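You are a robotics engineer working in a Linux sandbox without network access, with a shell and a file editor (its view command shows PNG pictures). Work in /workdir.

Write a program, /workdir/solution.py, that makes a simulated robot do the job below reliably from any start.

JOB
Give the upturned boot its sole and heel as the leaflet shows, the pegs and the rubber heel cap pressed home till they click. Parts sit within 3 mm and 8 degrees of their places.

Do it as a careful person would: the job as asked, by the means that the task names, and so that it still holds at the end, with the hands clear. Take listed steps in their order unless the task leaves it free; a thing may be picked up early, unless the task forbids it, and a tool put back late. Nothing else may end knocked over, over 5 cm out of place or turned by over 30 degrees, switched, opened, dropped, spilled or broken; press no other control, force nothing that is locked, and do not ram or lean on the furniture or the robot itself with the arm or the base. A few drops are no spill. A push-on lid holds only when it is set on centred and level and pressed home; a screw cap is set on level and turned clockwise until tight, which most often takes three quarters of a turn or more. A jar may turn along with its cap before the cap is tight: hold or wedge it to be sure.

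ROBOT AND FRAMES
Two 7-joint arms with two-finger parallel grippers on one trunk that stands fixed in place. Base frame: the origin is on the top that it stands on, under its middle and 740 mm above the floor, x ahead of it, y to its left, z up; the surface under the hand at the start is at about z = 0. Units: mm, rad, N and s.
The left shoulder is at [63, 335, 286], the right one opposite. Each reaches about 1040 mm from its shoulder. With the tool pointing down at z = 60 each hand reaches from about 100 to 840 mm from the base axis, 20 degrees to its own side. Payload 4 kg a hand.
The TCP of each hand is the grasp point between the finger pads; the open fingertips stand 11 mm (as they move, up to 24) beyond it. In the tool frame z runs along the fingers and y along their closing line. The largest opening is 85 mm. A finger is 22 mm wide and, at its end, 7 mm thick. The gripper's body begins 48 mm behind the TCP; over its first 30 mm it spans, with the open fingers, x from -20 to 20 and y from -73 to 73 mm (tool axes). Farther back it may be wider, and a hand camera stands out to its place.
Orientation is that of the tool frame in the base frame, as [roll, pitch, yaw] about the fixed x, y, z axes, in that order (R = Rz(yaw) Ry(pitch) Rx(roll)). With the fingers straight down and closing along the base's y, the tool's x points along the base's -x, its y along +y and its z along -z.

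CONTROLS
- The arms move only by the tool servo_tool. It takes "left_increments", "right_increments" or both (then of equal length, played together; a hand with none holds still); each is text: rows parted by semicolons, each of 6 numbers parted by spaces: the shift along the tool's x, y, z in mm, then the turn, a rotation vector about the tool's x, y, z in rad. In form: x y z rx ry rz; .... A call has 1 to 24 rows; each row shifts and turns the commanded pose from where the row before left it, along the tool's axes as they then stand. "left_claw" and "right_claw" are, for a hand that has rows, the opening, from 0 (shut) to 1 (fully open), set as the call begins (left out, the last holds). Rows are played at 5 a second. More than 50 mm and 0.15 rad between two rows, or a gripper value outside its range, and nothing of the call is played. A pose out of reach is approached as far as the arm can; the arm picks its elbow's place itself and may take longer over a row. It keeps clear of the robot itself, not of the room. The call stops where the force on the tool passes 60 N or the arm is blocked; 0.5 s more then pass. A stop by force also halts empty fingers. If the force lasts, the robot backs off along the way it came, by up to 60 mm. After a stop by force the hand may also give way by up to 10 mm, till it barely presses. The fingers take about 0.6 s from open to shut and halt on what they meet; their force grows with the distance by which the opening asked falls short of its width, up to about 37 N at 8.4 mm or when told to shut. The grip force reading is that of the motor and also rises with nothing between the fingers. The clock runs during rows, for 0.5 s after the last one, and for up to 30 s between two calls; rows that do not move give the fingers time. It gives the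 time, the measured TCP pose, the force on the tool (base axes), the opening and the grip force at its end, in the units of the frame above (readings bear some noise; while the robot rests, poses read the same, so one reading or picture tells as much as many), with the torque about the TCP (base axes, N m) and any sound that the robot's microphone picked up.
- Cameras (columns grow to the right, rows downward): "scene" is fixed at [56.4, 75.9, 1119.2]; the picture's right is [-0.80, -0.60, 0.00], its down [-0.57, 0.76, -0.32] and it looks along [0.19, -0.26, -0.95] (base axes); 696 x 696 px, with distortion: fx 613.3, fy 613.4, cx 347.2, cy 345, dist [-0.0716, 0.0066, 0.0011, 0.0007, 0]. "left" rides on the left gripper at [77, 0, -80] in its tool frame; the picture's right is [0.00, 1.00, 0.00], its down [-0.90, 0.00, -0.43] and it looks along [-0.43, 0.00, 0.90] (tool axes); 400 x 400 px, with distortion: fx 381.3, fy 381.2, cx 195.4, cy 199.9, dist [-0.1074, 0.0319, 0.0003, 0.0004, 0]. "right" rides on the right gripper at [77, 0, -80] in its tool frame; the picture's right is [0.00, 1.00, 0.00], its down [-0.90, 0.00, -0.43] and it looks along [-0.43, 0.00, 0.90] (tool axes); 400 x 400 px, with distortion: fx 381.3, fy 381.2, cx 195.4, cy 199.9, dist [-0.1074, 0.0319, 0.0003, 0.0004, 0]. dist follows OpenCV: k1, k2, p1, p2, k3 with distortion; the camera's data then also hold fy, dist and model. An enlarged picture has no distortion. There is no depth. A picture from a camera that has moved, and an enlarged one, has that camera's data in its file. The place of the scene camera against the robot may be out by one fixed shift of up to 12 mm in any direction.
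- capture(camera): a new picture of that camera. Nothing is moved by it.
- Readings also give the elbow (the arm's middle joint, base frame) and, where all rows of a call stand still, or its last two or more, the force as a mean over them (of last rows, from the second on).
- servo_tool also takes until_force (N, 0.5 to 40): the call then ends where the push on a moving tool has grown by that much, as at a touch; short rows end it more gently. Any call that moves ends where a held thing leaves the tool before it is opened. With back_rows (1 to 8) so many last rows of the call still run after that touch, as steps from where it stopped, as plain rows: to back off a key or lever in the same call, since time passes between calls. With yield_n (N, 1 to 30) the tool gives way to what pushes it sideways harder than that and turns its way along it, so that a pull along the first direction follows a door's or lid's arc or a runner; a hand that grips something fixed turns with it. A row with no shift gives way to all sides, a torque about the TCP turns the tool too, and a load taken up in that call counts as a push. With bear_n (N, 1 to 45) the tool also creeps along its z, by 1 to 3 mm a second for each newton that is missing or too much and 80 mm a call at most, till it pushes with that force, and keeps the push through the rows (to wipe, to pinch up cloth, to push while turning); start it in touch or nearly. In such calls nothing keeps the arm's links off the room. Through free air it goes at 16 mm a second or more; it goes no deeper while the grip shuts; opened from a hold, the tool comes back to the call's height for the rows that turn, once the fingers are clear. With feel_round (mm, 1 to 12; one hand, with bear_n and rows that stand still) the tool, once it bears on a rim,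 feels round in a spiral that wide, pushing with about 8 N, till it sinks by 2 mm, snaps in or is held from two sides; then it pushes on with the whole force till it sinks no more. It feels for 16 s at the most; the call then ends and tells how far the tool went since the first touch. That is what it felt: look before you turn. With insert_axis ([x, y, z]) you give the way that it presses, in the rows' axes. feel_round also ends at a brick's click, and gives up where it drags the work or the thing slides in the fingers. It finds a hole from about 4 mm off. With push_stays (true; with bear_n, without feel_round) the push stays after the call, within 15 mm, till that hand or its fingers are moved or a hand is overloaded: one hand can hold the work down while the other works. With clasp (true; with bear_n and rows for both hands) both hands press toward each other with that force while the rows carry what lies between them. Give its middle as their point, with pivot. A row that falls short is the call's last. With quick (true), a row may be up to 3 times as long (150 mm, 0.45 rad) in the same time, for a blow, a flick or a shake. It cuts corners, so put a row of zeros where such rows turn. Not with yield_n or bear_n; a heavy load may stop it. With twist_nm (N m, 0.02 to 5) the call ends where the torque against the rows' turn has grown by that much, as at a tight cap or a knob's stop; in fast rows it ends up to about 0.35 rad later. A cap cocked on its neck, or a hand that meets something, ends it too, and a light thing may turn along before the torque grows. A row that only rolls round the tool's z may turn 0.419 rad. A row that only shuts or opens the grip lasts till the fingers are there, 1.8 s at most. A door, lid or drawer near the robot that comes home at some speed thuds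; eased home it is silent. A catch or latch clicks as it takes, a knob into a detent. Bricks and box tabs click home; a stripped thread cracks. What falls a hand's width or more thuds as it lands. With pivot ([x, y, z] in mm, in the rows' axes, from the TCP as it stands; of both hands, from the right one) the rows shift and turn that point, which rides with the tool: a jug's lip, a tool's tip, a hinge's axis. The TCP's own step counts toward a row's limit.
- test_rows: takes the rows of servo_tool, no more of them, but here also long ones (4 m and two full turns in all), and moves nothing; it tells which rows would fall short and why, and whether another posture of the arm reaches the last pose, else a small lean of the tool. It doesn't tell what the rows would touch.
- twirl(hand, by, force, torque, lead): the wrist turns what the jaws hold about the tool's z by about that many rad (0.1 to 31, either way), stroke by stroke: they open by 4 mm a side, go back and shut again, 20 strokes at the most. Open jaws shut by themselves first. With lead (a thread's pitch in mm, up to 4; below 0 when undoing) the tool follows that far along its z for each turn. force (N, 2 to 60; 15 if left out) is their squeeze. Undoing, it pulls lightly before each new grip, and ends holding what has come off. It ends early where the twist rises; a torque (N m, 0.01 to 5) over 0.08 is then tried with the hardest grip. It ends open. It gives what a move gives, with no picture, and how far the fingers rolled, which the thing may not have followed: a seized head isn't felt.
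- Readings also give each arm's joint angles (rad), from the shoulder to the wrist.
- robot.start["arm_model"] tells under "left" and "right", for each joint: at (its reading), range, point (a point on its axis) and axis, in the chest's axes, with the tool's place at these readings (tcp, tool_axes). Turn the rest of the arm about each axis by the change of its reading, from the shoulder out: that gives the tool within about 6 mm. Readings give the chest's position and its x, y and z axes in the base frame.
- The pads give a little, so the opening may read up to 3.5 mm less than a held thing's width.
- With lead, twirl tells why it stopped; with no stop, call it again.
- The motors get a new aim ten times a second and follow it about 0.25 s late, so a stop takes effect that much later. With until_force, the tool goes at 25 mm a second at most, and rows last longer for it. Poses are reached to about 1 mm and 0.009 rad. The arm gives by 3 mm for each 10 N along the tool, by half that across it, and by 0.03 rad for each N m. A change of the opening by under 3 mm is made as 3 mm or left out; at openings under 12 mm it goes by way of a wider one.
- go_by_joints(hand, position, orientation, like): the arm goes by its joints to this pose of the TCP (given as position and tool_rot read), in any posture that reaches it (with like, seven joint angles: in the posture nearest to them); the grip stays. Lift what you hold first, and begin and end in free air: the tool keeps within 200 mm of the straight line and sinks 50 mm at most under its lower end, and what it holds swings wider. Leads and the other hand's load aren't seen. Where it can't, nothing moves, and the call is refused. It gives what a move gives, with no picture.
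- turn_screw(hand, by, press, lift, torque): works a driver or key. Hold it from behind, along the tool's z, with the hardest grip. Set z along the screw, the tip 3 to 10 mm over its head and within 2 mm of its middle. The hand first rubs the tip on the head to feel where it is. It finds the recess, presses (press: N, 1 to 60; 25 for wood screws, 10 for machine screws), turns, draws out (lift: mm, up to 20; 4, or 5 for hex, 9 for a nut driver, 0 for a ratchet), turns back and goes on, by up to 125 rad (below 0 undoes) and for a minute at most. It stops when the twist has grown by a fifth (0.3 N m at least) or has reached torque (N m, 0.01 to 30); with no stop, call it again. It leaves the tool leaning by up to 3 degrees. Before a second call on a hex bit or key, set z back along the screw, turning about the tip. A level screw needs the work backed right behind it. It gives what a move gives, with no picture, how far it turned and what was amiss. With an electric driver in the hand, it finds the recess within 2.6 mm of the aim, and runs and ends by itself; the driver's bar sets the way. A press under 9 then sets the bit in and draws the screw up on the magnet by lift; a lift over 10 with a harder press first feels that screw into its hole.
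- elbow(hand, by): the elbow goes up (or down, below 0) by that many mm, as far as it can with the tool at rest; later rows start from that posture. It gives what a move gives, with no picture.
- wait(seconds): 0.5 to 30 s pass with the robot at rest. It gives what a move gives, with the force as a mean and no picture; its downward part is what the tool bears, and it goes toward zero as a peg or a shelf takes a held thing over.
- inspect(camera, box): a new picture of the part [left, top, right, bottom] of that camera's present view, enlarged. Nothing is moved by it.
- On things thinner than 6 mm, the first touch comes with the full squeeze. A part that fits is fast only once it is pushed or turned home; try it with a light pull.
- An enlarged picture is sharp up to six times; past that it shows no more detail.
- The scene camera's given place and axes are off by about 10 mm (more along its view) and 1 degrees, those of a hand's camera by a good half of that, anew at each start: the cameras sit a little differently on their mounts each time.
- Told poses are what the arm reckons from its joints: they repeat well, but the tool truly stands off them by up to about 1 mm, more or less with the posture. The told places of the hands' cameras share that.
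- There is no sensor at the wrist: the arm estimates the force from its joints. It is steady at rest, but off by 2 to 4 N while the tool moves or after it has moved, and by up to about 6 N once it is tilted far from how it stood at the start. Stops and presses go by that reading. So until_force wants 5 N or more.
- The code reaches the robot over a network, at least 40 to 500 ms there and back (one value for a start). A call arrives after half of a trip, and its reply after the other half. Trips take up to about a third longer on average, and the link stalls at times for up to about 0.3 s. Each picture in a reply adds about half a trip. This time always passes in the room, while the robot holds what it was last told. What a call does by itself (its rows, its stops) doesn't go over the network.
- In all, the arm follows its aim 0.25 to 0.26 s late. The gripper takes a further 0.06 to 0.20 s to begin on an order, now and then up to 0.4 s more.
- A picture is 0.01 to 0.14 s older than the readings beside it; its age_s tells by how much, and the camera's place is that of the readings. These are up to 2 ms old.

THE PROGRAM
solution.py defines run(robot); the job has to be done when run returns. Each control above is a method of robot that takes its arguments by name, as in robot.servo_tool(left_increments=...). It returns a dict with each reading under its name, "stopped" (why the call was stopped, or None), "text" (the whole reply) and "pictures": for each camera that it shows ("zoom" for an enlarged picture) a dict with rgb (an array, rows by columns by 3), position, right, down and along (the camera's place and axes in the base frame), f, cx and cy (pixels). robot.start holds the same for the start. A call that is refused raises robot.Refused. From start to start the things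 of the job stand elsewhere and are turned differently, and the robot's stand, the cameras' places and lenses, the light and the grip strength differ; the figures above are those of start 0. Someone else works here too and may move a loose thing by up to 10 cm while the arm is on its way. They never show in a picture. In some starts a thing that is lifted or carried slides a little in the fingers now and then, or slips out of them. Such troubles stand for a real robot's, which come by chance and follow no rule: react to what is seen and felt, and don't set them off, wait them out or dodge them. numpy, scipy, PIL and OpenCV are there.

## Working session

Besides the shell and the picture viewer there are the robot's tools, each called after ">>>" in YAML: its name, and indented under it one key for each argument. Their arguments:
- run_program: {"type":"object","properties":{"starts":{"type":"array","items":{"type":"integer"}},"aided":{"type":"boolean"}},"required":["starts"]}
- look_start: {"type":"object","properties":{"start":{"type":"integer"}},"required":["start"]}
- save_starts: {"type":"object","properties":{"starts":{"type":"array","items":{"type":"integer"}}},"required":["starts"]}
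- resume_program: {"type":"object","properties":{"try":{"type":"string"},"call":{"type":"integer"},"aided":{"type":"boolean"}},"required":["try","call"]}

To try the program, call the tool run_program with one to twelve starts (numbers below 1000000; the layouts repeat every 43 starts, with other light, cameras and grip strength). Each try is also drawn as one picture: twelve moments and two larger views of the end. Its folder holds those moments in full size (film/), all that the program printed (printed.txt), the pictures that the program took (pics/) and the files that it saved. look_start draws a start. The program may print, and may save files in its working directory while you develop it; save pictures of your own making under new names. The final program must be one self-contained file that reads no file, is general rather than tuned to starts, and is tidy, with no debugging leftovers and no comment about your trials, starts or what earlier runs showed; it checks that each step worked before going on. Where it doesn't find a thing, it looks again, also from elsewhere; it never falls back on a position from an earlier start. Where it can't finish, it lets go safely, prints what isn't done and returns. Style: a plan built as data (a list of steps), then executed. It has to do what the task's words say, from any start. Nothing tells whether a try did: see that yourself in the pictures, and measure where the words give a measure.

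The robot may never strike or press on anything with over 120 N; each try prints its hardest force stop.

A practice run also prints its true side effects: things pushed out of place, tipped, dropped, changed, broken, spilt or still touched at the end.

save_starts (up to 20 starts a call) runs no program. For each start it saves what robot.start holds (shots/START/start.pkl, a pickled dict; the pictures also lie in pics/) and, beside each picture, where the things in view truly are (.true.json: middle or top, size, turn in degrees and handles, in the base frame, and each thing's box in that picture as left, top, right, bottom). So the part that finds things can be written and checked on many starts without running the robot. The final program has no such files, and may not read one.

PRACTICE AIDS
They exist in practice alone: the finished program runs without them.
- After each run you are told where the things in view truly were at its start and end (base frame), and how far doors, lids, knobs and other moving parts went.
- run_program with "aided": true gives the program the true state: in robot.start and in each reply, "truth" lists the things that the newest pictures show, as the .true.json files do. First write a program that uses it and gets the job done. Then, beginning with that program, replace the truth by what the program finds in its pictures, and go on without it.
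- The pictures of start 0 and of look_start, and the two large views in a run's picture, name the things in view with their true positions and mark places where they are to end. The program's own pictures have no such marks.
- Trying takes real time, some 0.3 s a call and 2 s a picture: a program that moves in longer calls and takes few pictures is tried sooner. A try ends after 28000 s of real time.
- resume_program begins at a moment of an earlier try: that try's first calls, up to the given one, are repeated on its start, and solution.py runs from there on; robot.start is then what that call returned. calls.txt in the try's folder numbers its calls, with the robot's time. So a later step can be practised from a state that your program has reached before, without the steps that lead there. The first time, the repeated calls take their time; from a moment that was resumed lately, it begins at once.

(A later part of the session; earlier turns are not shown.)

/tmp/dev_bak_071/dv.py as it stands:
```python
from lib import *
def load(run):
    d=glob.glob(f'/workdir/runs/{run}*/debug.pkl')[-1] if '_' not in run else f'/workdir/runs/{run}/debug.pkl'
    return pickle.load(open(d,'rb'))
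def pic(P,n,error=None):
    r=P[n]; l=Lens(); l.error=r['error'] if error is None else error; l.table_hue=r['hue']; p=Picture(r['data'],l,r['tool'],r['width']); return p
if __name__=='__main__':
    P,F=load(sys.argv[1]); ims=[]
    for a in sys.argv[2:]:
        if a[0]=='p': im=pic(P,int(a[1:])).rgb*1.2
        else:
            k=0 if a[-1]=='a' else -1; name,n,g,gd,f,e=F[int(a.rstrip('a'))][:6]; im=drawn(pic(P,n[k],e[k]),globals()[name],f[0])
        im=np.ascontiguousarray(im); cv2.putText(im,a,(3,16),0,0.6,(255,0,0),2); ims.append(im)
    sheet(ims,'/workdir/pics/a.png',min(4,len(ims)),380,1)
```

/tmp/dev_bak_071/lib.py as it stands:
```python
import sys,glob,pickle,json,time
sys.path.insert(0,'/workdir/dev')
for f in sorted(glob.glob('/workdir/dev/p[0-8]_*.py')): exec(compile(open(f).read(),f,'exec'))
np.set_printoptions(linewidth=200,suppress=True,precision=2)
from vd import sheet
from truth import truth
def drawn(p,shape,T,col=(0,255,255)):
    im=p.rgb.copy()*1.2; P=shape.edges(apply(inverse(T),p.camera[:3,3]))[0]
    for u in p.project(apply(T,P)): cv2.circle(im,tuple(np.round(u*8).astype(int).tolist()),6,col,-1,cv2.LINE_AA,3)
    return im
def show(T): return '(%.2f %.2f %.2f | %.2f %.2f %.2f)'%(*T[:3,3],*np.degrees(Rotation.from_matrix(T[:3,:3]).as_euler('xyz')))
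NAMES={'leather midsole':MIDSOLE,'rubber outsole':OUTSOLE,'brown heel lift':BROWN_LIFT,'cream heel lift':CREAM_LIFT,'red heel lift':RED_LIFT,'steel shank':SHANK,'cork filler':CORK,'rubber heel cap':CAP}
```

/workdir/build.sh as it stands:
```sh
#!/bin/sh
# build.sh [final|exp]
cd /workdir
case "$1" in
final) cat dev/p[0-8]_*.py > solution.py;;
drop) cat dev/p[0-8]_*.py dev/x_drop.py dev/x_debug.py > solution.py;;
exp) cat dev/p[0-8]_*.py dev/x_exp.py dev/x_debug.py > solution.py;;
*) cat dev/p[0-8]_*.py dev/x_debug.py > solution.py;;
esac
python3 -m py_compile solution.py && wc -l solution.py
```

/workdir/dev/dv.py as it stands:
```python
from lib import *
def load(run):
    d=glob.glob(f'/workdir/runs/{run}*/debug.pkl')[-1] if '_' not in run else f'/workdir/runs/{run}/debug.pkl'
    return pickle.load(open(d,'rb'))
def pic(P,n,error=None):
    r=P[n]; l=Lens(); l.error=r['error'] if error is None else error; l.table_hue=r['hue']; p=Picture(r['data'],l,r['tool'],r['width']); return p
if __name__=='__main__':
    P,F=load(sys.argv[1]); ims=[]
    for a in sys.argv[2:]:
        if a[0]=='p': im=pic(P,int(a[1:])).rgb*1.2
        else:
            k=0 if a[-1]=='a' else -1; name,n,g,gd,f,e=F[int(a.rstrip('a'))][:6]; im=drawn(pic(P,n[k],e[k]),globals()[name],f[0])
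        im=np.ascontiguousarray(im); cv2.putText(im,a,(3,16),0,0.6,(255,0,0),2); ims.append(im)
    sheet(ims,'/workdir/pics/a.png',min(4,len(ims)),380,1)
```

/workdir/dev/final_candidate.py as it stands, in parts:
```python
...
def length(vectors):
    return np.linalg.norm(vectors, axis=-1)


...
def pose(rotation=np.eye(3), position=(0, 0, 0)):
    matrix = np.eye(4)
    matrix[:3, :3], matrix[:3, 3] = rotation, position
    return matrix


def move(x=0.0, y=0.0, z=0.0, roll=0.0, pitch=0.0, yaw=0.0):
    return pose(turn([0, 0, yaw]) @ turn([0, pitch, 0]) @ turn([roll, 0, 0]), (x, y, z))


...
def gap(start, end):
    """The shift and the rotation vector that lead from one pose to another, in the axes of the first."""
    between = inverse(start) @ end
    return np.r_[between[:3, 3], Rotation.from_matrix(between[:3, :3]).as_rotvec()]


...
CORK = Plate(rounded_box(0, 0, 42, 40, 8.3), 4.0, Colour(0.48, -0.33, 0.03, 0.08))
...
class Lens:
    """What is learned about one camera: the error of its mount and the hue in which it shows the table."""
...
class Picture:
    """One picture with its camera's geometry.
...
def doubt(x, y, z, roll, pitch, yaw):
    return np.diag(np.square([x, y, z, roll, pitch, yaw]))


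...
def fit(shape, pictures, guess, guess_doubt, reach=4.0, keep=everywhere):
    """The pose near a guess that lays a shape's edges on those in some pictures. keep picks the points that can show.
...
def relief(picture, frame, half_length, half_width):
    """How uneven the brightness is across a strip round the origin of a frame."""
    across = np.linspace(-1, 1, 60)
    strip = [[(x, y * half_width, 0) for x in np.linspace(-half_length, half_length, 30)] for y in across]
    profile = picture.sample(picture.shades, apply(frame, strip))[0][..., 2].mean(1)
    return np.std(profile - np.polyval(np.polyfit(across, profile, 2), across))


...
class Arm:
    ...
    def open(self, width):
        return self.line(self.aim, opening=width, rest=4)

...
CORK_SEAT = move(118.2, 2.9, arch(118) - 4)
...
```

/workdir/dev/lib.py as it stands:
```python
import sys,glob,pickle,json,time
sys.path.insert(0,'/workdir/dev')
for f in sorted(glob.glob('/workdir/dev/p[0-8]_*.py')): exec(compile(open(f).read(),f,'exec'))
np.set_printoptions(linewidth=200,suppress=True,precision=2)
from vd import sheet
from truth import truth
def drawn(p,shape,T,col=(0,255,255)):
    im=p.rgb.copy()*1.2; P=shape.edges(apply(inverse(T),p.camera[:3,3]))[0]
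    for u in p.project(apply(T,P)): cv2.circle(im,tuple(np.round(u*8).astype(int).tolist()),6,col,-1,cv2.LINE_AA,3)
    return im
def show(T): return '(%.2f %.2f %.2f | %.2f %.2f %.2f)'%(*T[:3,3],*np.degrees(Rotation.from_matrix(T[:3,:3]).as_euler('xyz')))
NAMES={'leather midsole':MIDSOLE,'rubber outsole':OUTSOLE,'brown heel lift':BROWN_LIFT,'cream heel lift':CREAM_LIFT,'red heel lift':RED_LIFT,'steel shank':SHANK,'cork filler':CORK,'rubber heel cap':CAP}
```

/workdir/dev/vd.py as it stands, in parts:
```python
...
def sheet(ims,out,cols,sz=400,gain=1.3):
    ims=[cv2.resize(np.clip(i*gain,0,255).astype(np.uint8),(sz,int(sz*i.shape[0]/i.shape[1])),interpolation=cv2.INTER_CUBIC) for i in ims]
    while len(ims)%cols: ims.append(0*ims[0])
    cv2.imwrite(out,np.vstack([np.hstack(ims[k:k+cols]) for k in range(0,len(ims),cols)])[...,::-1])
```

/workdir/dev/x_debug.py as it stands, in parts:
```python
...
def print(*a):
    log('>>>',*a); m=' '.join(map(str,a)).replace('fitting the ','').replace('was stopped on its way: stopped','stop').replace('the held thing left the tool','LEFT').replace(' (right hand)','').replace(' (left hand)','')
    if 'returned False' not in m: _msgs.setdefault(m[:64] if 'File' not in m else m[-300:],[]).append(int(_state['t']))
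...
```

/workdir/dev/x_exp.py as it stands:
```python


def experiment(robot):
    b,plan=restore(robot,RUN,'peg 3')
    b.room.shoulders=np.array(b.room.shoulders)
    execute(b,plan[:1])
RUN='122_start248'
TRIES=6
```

```bash
cd /workdir; cat runs/139_start277/calls.txt | awk 'NR%1==0' | grep -n -i -E "left the tool|click|thud" | cut -c1-200 | head -20; ls runs/139_start277/pics | grep png | tr '\n' ' ' | cut -c1-1500; sed -n 1,4p runs/139_start277/calls.txt | cut -c1-250
```

```text
000_left.png 000_right.png 000_scene.png 003_left.png 006_right.png 009_left.png 013_left.png 015_left.png 018_left.png 020_left.png 024_left.png 028_left.png 031_left.png 035_left.png 038_left.png 042_right.png 045_right.png 048_right.png 051_right.png 054_right.png 058_right.png 061_right.png 065_right.png 069_right.png 072_right.png 076_right.png 077_zoom.png 081_zoom.png 086_zoom.png 090_zoom.png 102_right.png 103_zoom.png 107_zoom.png 112_zoom.png 117_zoom.png 127_right.png 128_zoom.png 132_zoom.png 137_zoom.png 142_zoom.png 154_right.png 155_zoom.png 159_zoom.png 164_zoom.png 173_right.png 174_zoom.png 182_zoom.png 192_left.png 193_zoom.png 196_zoom.png 202_zoom.png 205_zoom.png 210_zoom.png 214_right.png 215_zoom.png 219_zoom.png 225_zoom.png 228_zoom.png 235_left.png 236_zoom.png 238_zoom.png 241_zoom.png 246_zoom.png 249_zoom.png 254_zoom.png 262_zoom.png 264_left.png 265_zoom.png 268_zoom.png 270_zoom.png 278_zoom.png 280_left.png 281_zoom.png 285_zoom.png 290_left.png 293_left.png 296_left.png 301_zoom.png 304_left.png 305_zoom.png 313_right.png 323_right.png 324_zoom.png 329_right.png 336_right.png 340_right.png 349_right.png 353_right.png 354_zoom.png 357_zoom.png 362_zoom.png 366_zoom.png 372_zoom.png 375_left.png 376_zoom.png 378_zoom.png 381_zoom.png 388_zoom.png 390_zoom.png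 396_zoom.png 399_left.png 400_zoom.png 402_zoom.png 405_zoom.png 412_zoom.png 414_zoom.png 420_zoom.png 423_left.png 424_zoom.png 426_zoom.png 429_zoom.png 440_left.png 441_zoom.png 443_z
1 9.6 s go_by_joints
2 9.8 s capture
3 18.9 s go_by_joints
4 19.1 s capture
```

```bash
cd /workdir; python3 -c "
from PIL import Image, ImageDraw
fs=['210_zoom','225_zoom','228_zoom','235_left','236_zoom','238_zoom','246_zoom','249_zoom','254_zoom','262_zoom','265_zoom','278_zoom','280_left','281_zoom','285_zoom','301_zoom','305_zoom','324_zoom','372_zoom','396_zoom']
im=Image.new('RGB',(1500,1200))
for i,f in enumerate(fs):
    p=Image.open(f'runs/139_start277/pics/{f}.png').convert('RGB').resize((300,300)); ImageDraw.Draw(p).text((3,3),f,fill=(255,0,0)); im.paste(p,((i%5)*300,(i//5)*300))
im.save('pics/a.png')
"; ./build.sh
```

```text
2192 solution.py
```

View /workdir/pics/a.png

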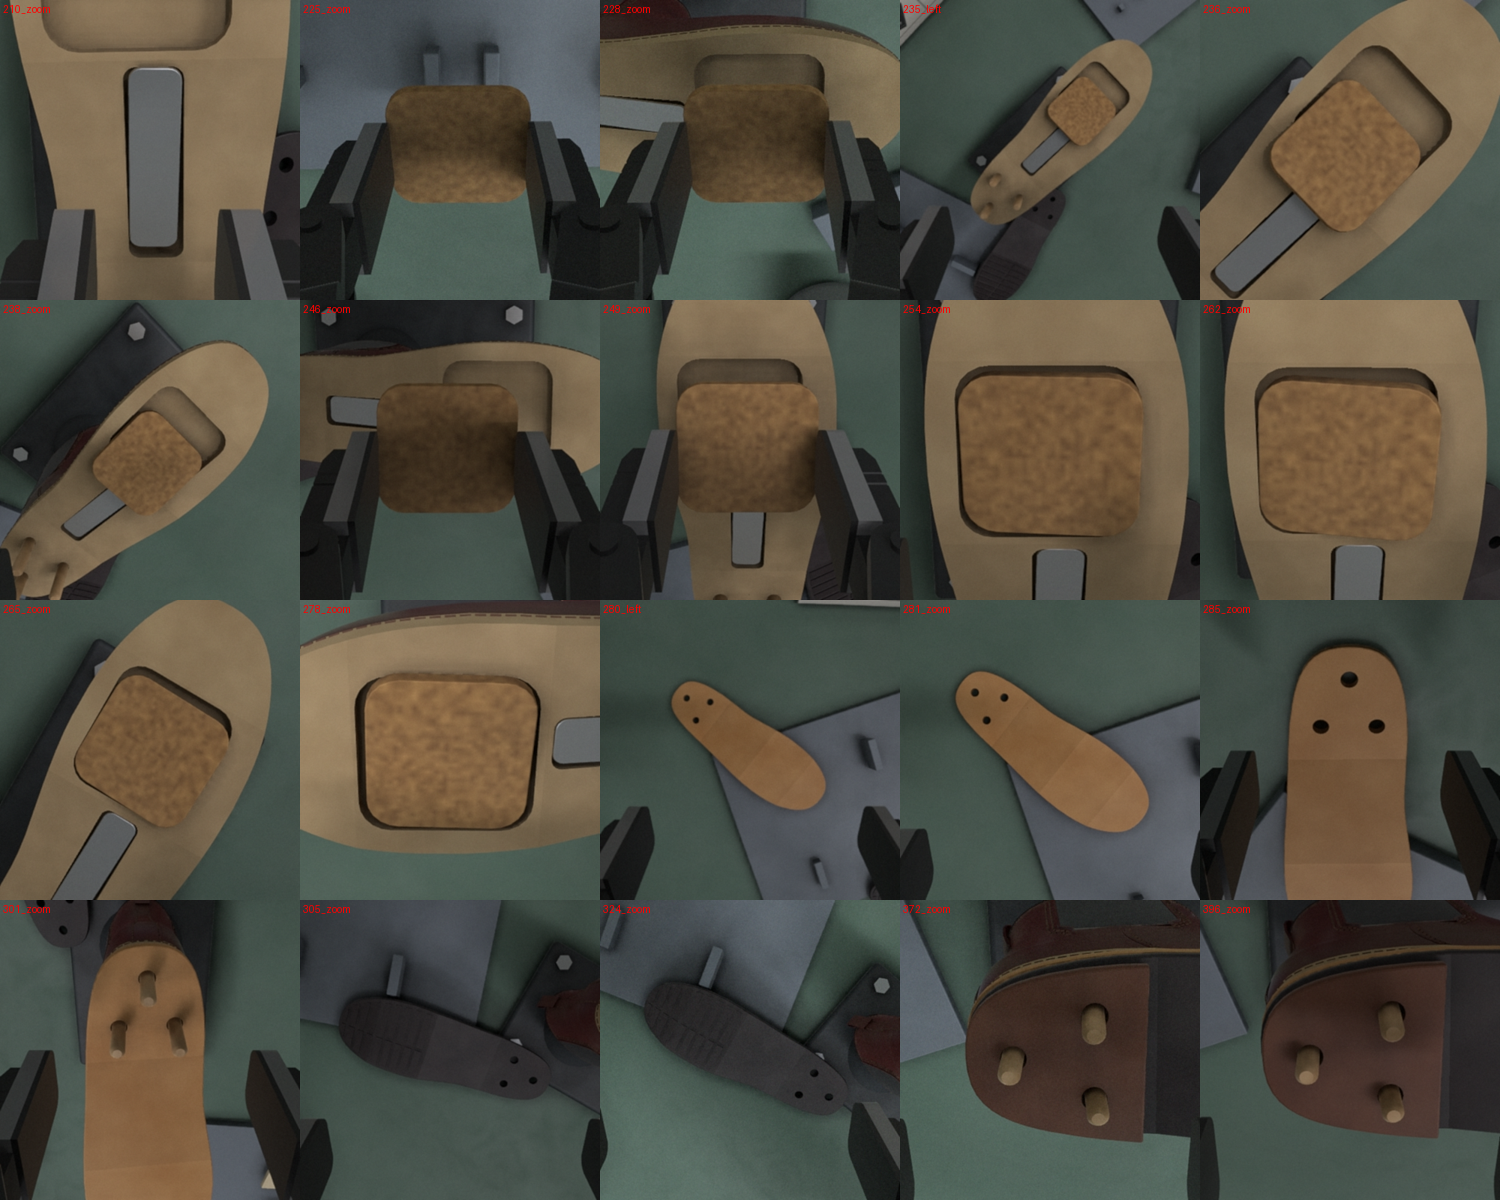

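```bash
cd /workdir; python3 -c "
from PIL import Image, ImageDraw
fs=['174_zoom','182_zoom','192_left','193_zoom','196_zoom','202_zoom','205_zoom','210_zoom']
im=Image.new('RGB',(1200,600))
for i,f in enumerate(fs):
    p=Image.open(f'runs/139_start277/pics/{f}.png').convert('RGB').resize((300,300)); ImageDraw.Draw(p).text((3,3),f,fill=(255,0,0)); im.paste(p,((i%4)*300,(i//4)*300))
im.save('pics/a.png')
"
```

```text
(no output)
```

View /workdir/pics/a.png

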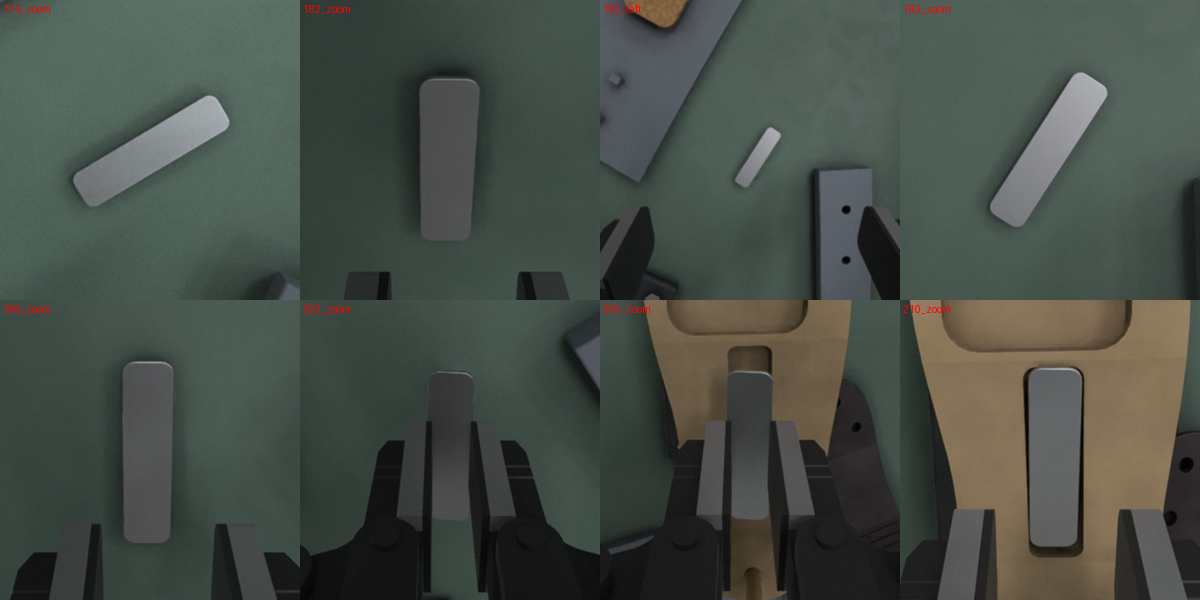

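>>> run_program:
  starts: [277]

```text
start 277: the program ran to its end; ended at 625 s after 314 calls; force stops 0; side effects: none; picture: runs/140_start277/film.png
truly, at the start (base frame, mm): leather midsole middle [390.0, 465.0, 13.0], turned -128.0 degrees; rubber outsole middle [243.0, 236.0, 15.0], turned 101.0 degrees; brown heel lift middle [450.0, -264.0, 19.0], turned -96.0 degrees; cream heel lift middle [468.0, -95.0, 19.0], turned -96.0 degrees; red heel lift middle [459.0, -180.0, 19.0], turned -96.0 degrees; steel shank middle [369.0, -85.0, 19.0], turned -96.0 degrees; cork filler middle [360.0, -170.0, 19.0], turned -96.0 degrees; rubber heel cap middle [350.0, -254.0, 21.0], turned -96.0 degrees; leaflet middle [633.0, 202.0, 133.0], turned -90.0 degrees; heel board middle [404.0, -175.0, 9.0], turned -96.0 degrees; sole board middle [316.0, 359.0, 14.0], turned -71.0 degrees
truly, at the end (base frame, mm): leather midsole middle [318.0, 97.0, 150.0], turned -90.0 degrees; rubber outsole middle [318.0, 97.0, 154.0], turned -90.0 degrees; brown heel lift middle [316.0, 165.0, 154.0], turned -90.0 degrees; cream heel lift middle [317.0, 165.0, 159.0], turned -90.0 degrees; red heel lift middle [317.0, 164.0, 163.0], turned -90.0 degrees; beech peg middle [329.0, 154.0, 152.0], turned -89.0 degrees; beech peg middle [317.0, 176.0, 152.0], turned -45.0 degrees; rubber heel cap middle [317.0, 163.0, 170.0], turned -90.0 degrees; peg block middle [154.0, -47.0, 8.0], turned -63.0 degrees; heel board middle [404.0, -175.0, 9.0], turned -96.0 degrees; leaflet middle [633.0, 202.0, 133.0], turned -90.0 degrees; sole board middle [316.0, 359.0, 14.0], turned -71.0 degrees
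The sole and the heel are fitted. @625
```

```bash
cd /workdir; sed -n 165,176p runs/139_start277/calls.txt | tr '\n' ';'; grep -n "^def relief" -A12 dev/p3_*.py; python3 -c "
from PIL import Image, ImageDraw
fs=['006_right','076_right','127_right','154_right','164_zoom','173_right']
im=Image.new('RGB',(1200,800))
for i,f in enumerate(fs):
    p=Image.open(f'runs/139_start277/pics/{f}.png').convert('RGB').resize((400,400)); ImageDraw.Draw(p).text((3,3),f,fill=(255,0,0)); im.paste(p,((i%3)*400,(i//3)*400))
im.save('pics/a.png')
"
cd dev; cat > /tmp/audit.py <<'E'
from dv import *
import re
R=[]
for f in sorted(glob.glob('/workdir/runs/1[0-4]?_start*/debug.pkl')+glob.glob('/workdir/runs/9?_start*/debug.pkl')):
    try: P,F=pickle.load(open(f,'rb'))
    except Exception: continue
    S=[x for x in F if x[0]=='SHANK' and x[4][2]>0.7 and P[x[1][-1]]['data']['f']>500]
    if not S: continue
    out=[]
    for x in (S[0],S[-1]):
        p=pic(P,x[1][-1],x[5][-1]); fr=x[4][0]
        out+=[round(float(relief(p,fr@move(z=2.5),15,4.3)),3),round(float(fr[2,3]),1)]
    R.append((f.split('/')[3],*out))
print(len(R))
print('first look, least relief',sorted(R,key=lambda r:r[1])[:8])
print('last look, least relief',sorted(R,key=lambda r:r[3])[:12])
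print('off pedestal at first',[r for r in R if abs(r[2]-17)>6])
E
PYTHONPATH=.:$PYTHONPATH python3 /tmp/audit.py
```

```text
165 358.7 s inspect;166 360.5 s servo_tool;167 362.7 s servo_tool;168 364.6 s servo_tool;169 366.5 s servo_tool;170 366.7 s inspect;171 368.8 s go_by_joints;172 371.4 s go_by_joints;173 371.6 s inspect;174 373.2 s servo_tool;175 374.5 s servo_tool;176 376.2 s servo_tool;235:def relief(picture, frame, half_length, half_width):
236-    """How uneven the brightness is across a strip round the origin of a frame."""
237-    across = np.linspace(-1, 1, 60)
238-    strip = [[(x, y * half_width, 0) for x in np.linspace(-half_length, half_length, 30)] for y in across]
239-    profile = picture.sample(picture.shades, apply(frame, strip))[0][..., 2].mean(1)
240-    return np.std(profile - np.polyval(np.polyfit(across, profile, 2), across))
241-
242-
243-def spot(shape, picture, height, near=None, radius=0.0, count=3):
244-    """The best places by colour for a level shape whose top is at a height: all over the picture, or near a point."""
245-    cell = max(0.8, shape.size / 100)
246-    margin = shape.size / 2 + 12
247-    likeness = picture.likeness(shape.colour)
111
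first look, least relief [('116_start248', 0.048, 140.4, 0.053, 140.9), ('117_start248', 0.049, 140.4, 0.043, 140.7), ('118_start248', 0.049, 140.4, 0.049, 140.6), ('119_start248', 0.049, 140.4, 0.071, 142.0), ('120_start291', 0.054, 141.5, 0.066, 142.2), ('108_start208', 0.057, 16.5, 0.127, 141.4), ('115_start219', 0.061, 16.8, 0.12, 141.7), ('103_start222', 0.062, 15.2, 0.055, 141.3)]
last look, least relief [('115_start248', 0.113, 15.7, 0.013, 145.7), ('107_start197', 0.091, 16.3, 0.041, 142.0), ('138_start463', 0.088, 15.2, 0.041, 142.0), ('117_start248', 0.049, 140.4, 0.043, 140.7), ('118_start248', 0.049, 140.4, 0.049, 140.6), ('116_start248', 0.048, 140.4, 0.053, 140.9), ('103_start222', 0.062, 15.2, 0.055, 141.3), ('122_start377', 0.106, 15.7, 0.058, 141.6), ('138_start420', 0.124, 16.0, 0.059, 143.1), ('127_start236', 0.104, 15.8, 0.06, 142.1), ('137_start1056', 0.111, 15.1, 0.06, 141.9), ('138_start437', 0.068, 15.3, 0.061, 142.1)]
off pedestal at first [('116_start248', 0.048, 140.4, 0.053, 140.9), ('117_start248', 0.049, 140.4, 0.043, 140.7), ('118_start248', 0.049, 140.4, 0.049, 140.6), ('119_start248', 0.049, 140.4, 0.071, 142.0), ('120_start291', 0.054, 141.5, 0.066, 142.2)]
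```

View /workdir/pics/a.png

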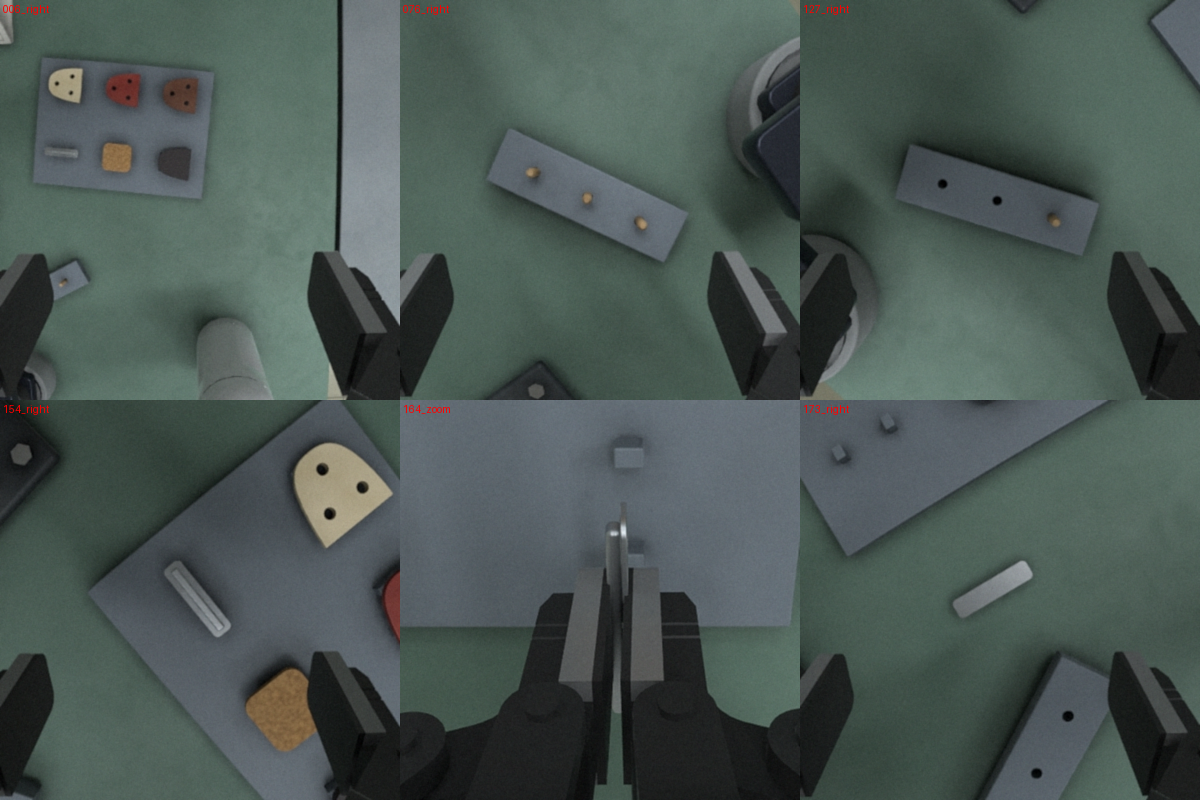

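```bash
cd /workdir/dev; cat > /tmp/v7.py <<'E'
from dv import *
import json
from PIL import Image
P,F=load('140_start277'); states,_=pickle.load(open('/workdir/runs/140_start277/states.pkl','rb')); st=states['leather midsole']
def get(name,arm='left'):
    d=json.load(open(f'/workdir/runs/139_start277/pics/{name}.json')); d['rgb']=np.array(Image.open(f'/workdir/runs/139_start277/pics/{name}.png').convert('RGB'))
    l=Lens(); vars(l).update(st['arms'][arm]['lens']); return Picture(d,l,move(0,0,5000),85)
seat=st['boots']['left']@CORK_SEAT; ims=[]
for n in ('254_zoom','262_zoom','270_zoom','278_zoom'):
    p=get(n); spread=doubt(1,1,4,.03,.03,.04)
    for x in (0,4,-4):
        f=fit(CORK,[p],seat@move(x,0,abs(x)/2),spread,3); g=gap(seat@move(*CORK.middle),f.pose@move(*CORK.middle))
        print(n,x,round(f.support,2),(g*[1,1,1,57.3,57.3,57.3]).round(1),round(length(g[3:])*57.3,1))
        if x==0: ims.append(np.ascontiguousarray(drawn(p,CORK,f.pose)))
    print(p.told[:3,2].round(2))
for n in ('296_left','301_zoom','366_zoom','372_zoom'): ims.append(get(n).rgb*1.3)
sheet(ims,'/workdir/pics/a.png',4,380,1)
E
PYTHONPATH=.:$PYTHONPATH python3 /tmp/v7.py; grep -n "^CORK\|^BOOT" -A1 p2_*.py
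```

```text
254_zoom 0 0.86 [ 1.2  0.2  5.7 -3.4 -8.2 -0.1] 8.9
254_zoom 4 0.86 [ 2.4  0.1  8.4 -3.4 -8.9 -0. ] 9.5
254_zoom -4 0.72 [ 0.  -0.   6.5 -2.4  0.6  0.4] 2.6
[-0.01  0.38 -0.92]
262_zoom 0 0.93 [ 0.7  0.4  7.2 -4.6 -7.6 -1.6] 9.0
262_zoom 4 0.82 [ 3.4  0.2  7.9 -3.   0.5 -1.1] 3.2
262_zoom -4 0.79 [ -1.9   0.5   4.9  -4.5 -11.3  -2.1] 12.3
[-0.    0.43 -0.9 ]
270_zoom 0 0.92 [-1.7  2.6 -2.1  1.   1.9 -1.1] 2.4
270_zoom 4 0.9 [ 0.1 -1.4  3.7 -4.4  0.5 -0.9] 4.5
270_zoom -4 0.7 [-3.1 -1.3  4.3 -3.8  0.7 -1.1] 4.0
[ 0.58  0.   -0.82]
278_zoom 0 0.9 [-0.9  2.2 -2.9  2.  -2.  -2.6] 3.8
278_zoom 4 0.83 [-0.8  1.8 -2.2  1.9 -2.1 -2.8] 4.0
278_zoom -4 0.78 [-1.5  0.7  0.   0.   0.4 -1. ] 1.0
[ 0.43  0.   -0.9 ]
123:BOOT = Plate(sole_outline(0), 7.0, Colour(0.33, -0.175, 0.27), peg_holes(3.25), arched=True, top=0,
124-             pockets=[rounded_box(66.5, 0, 52, 14, 3.2), rounded_box(118, 3.5, 44, 42, 8.2)])
--
133:CORK = Plate(rounded_box(0, 0, 42, 40, 8.3), 4.0, Colour(0.48, -0.33, 0.03, 0.08))
134-MIDSOLE = Plate(sole_outline(1.5), 4.0, Colour(0.48, -0.32, 0.1, 0.07), peg_holes(3.5), arched=True)
```

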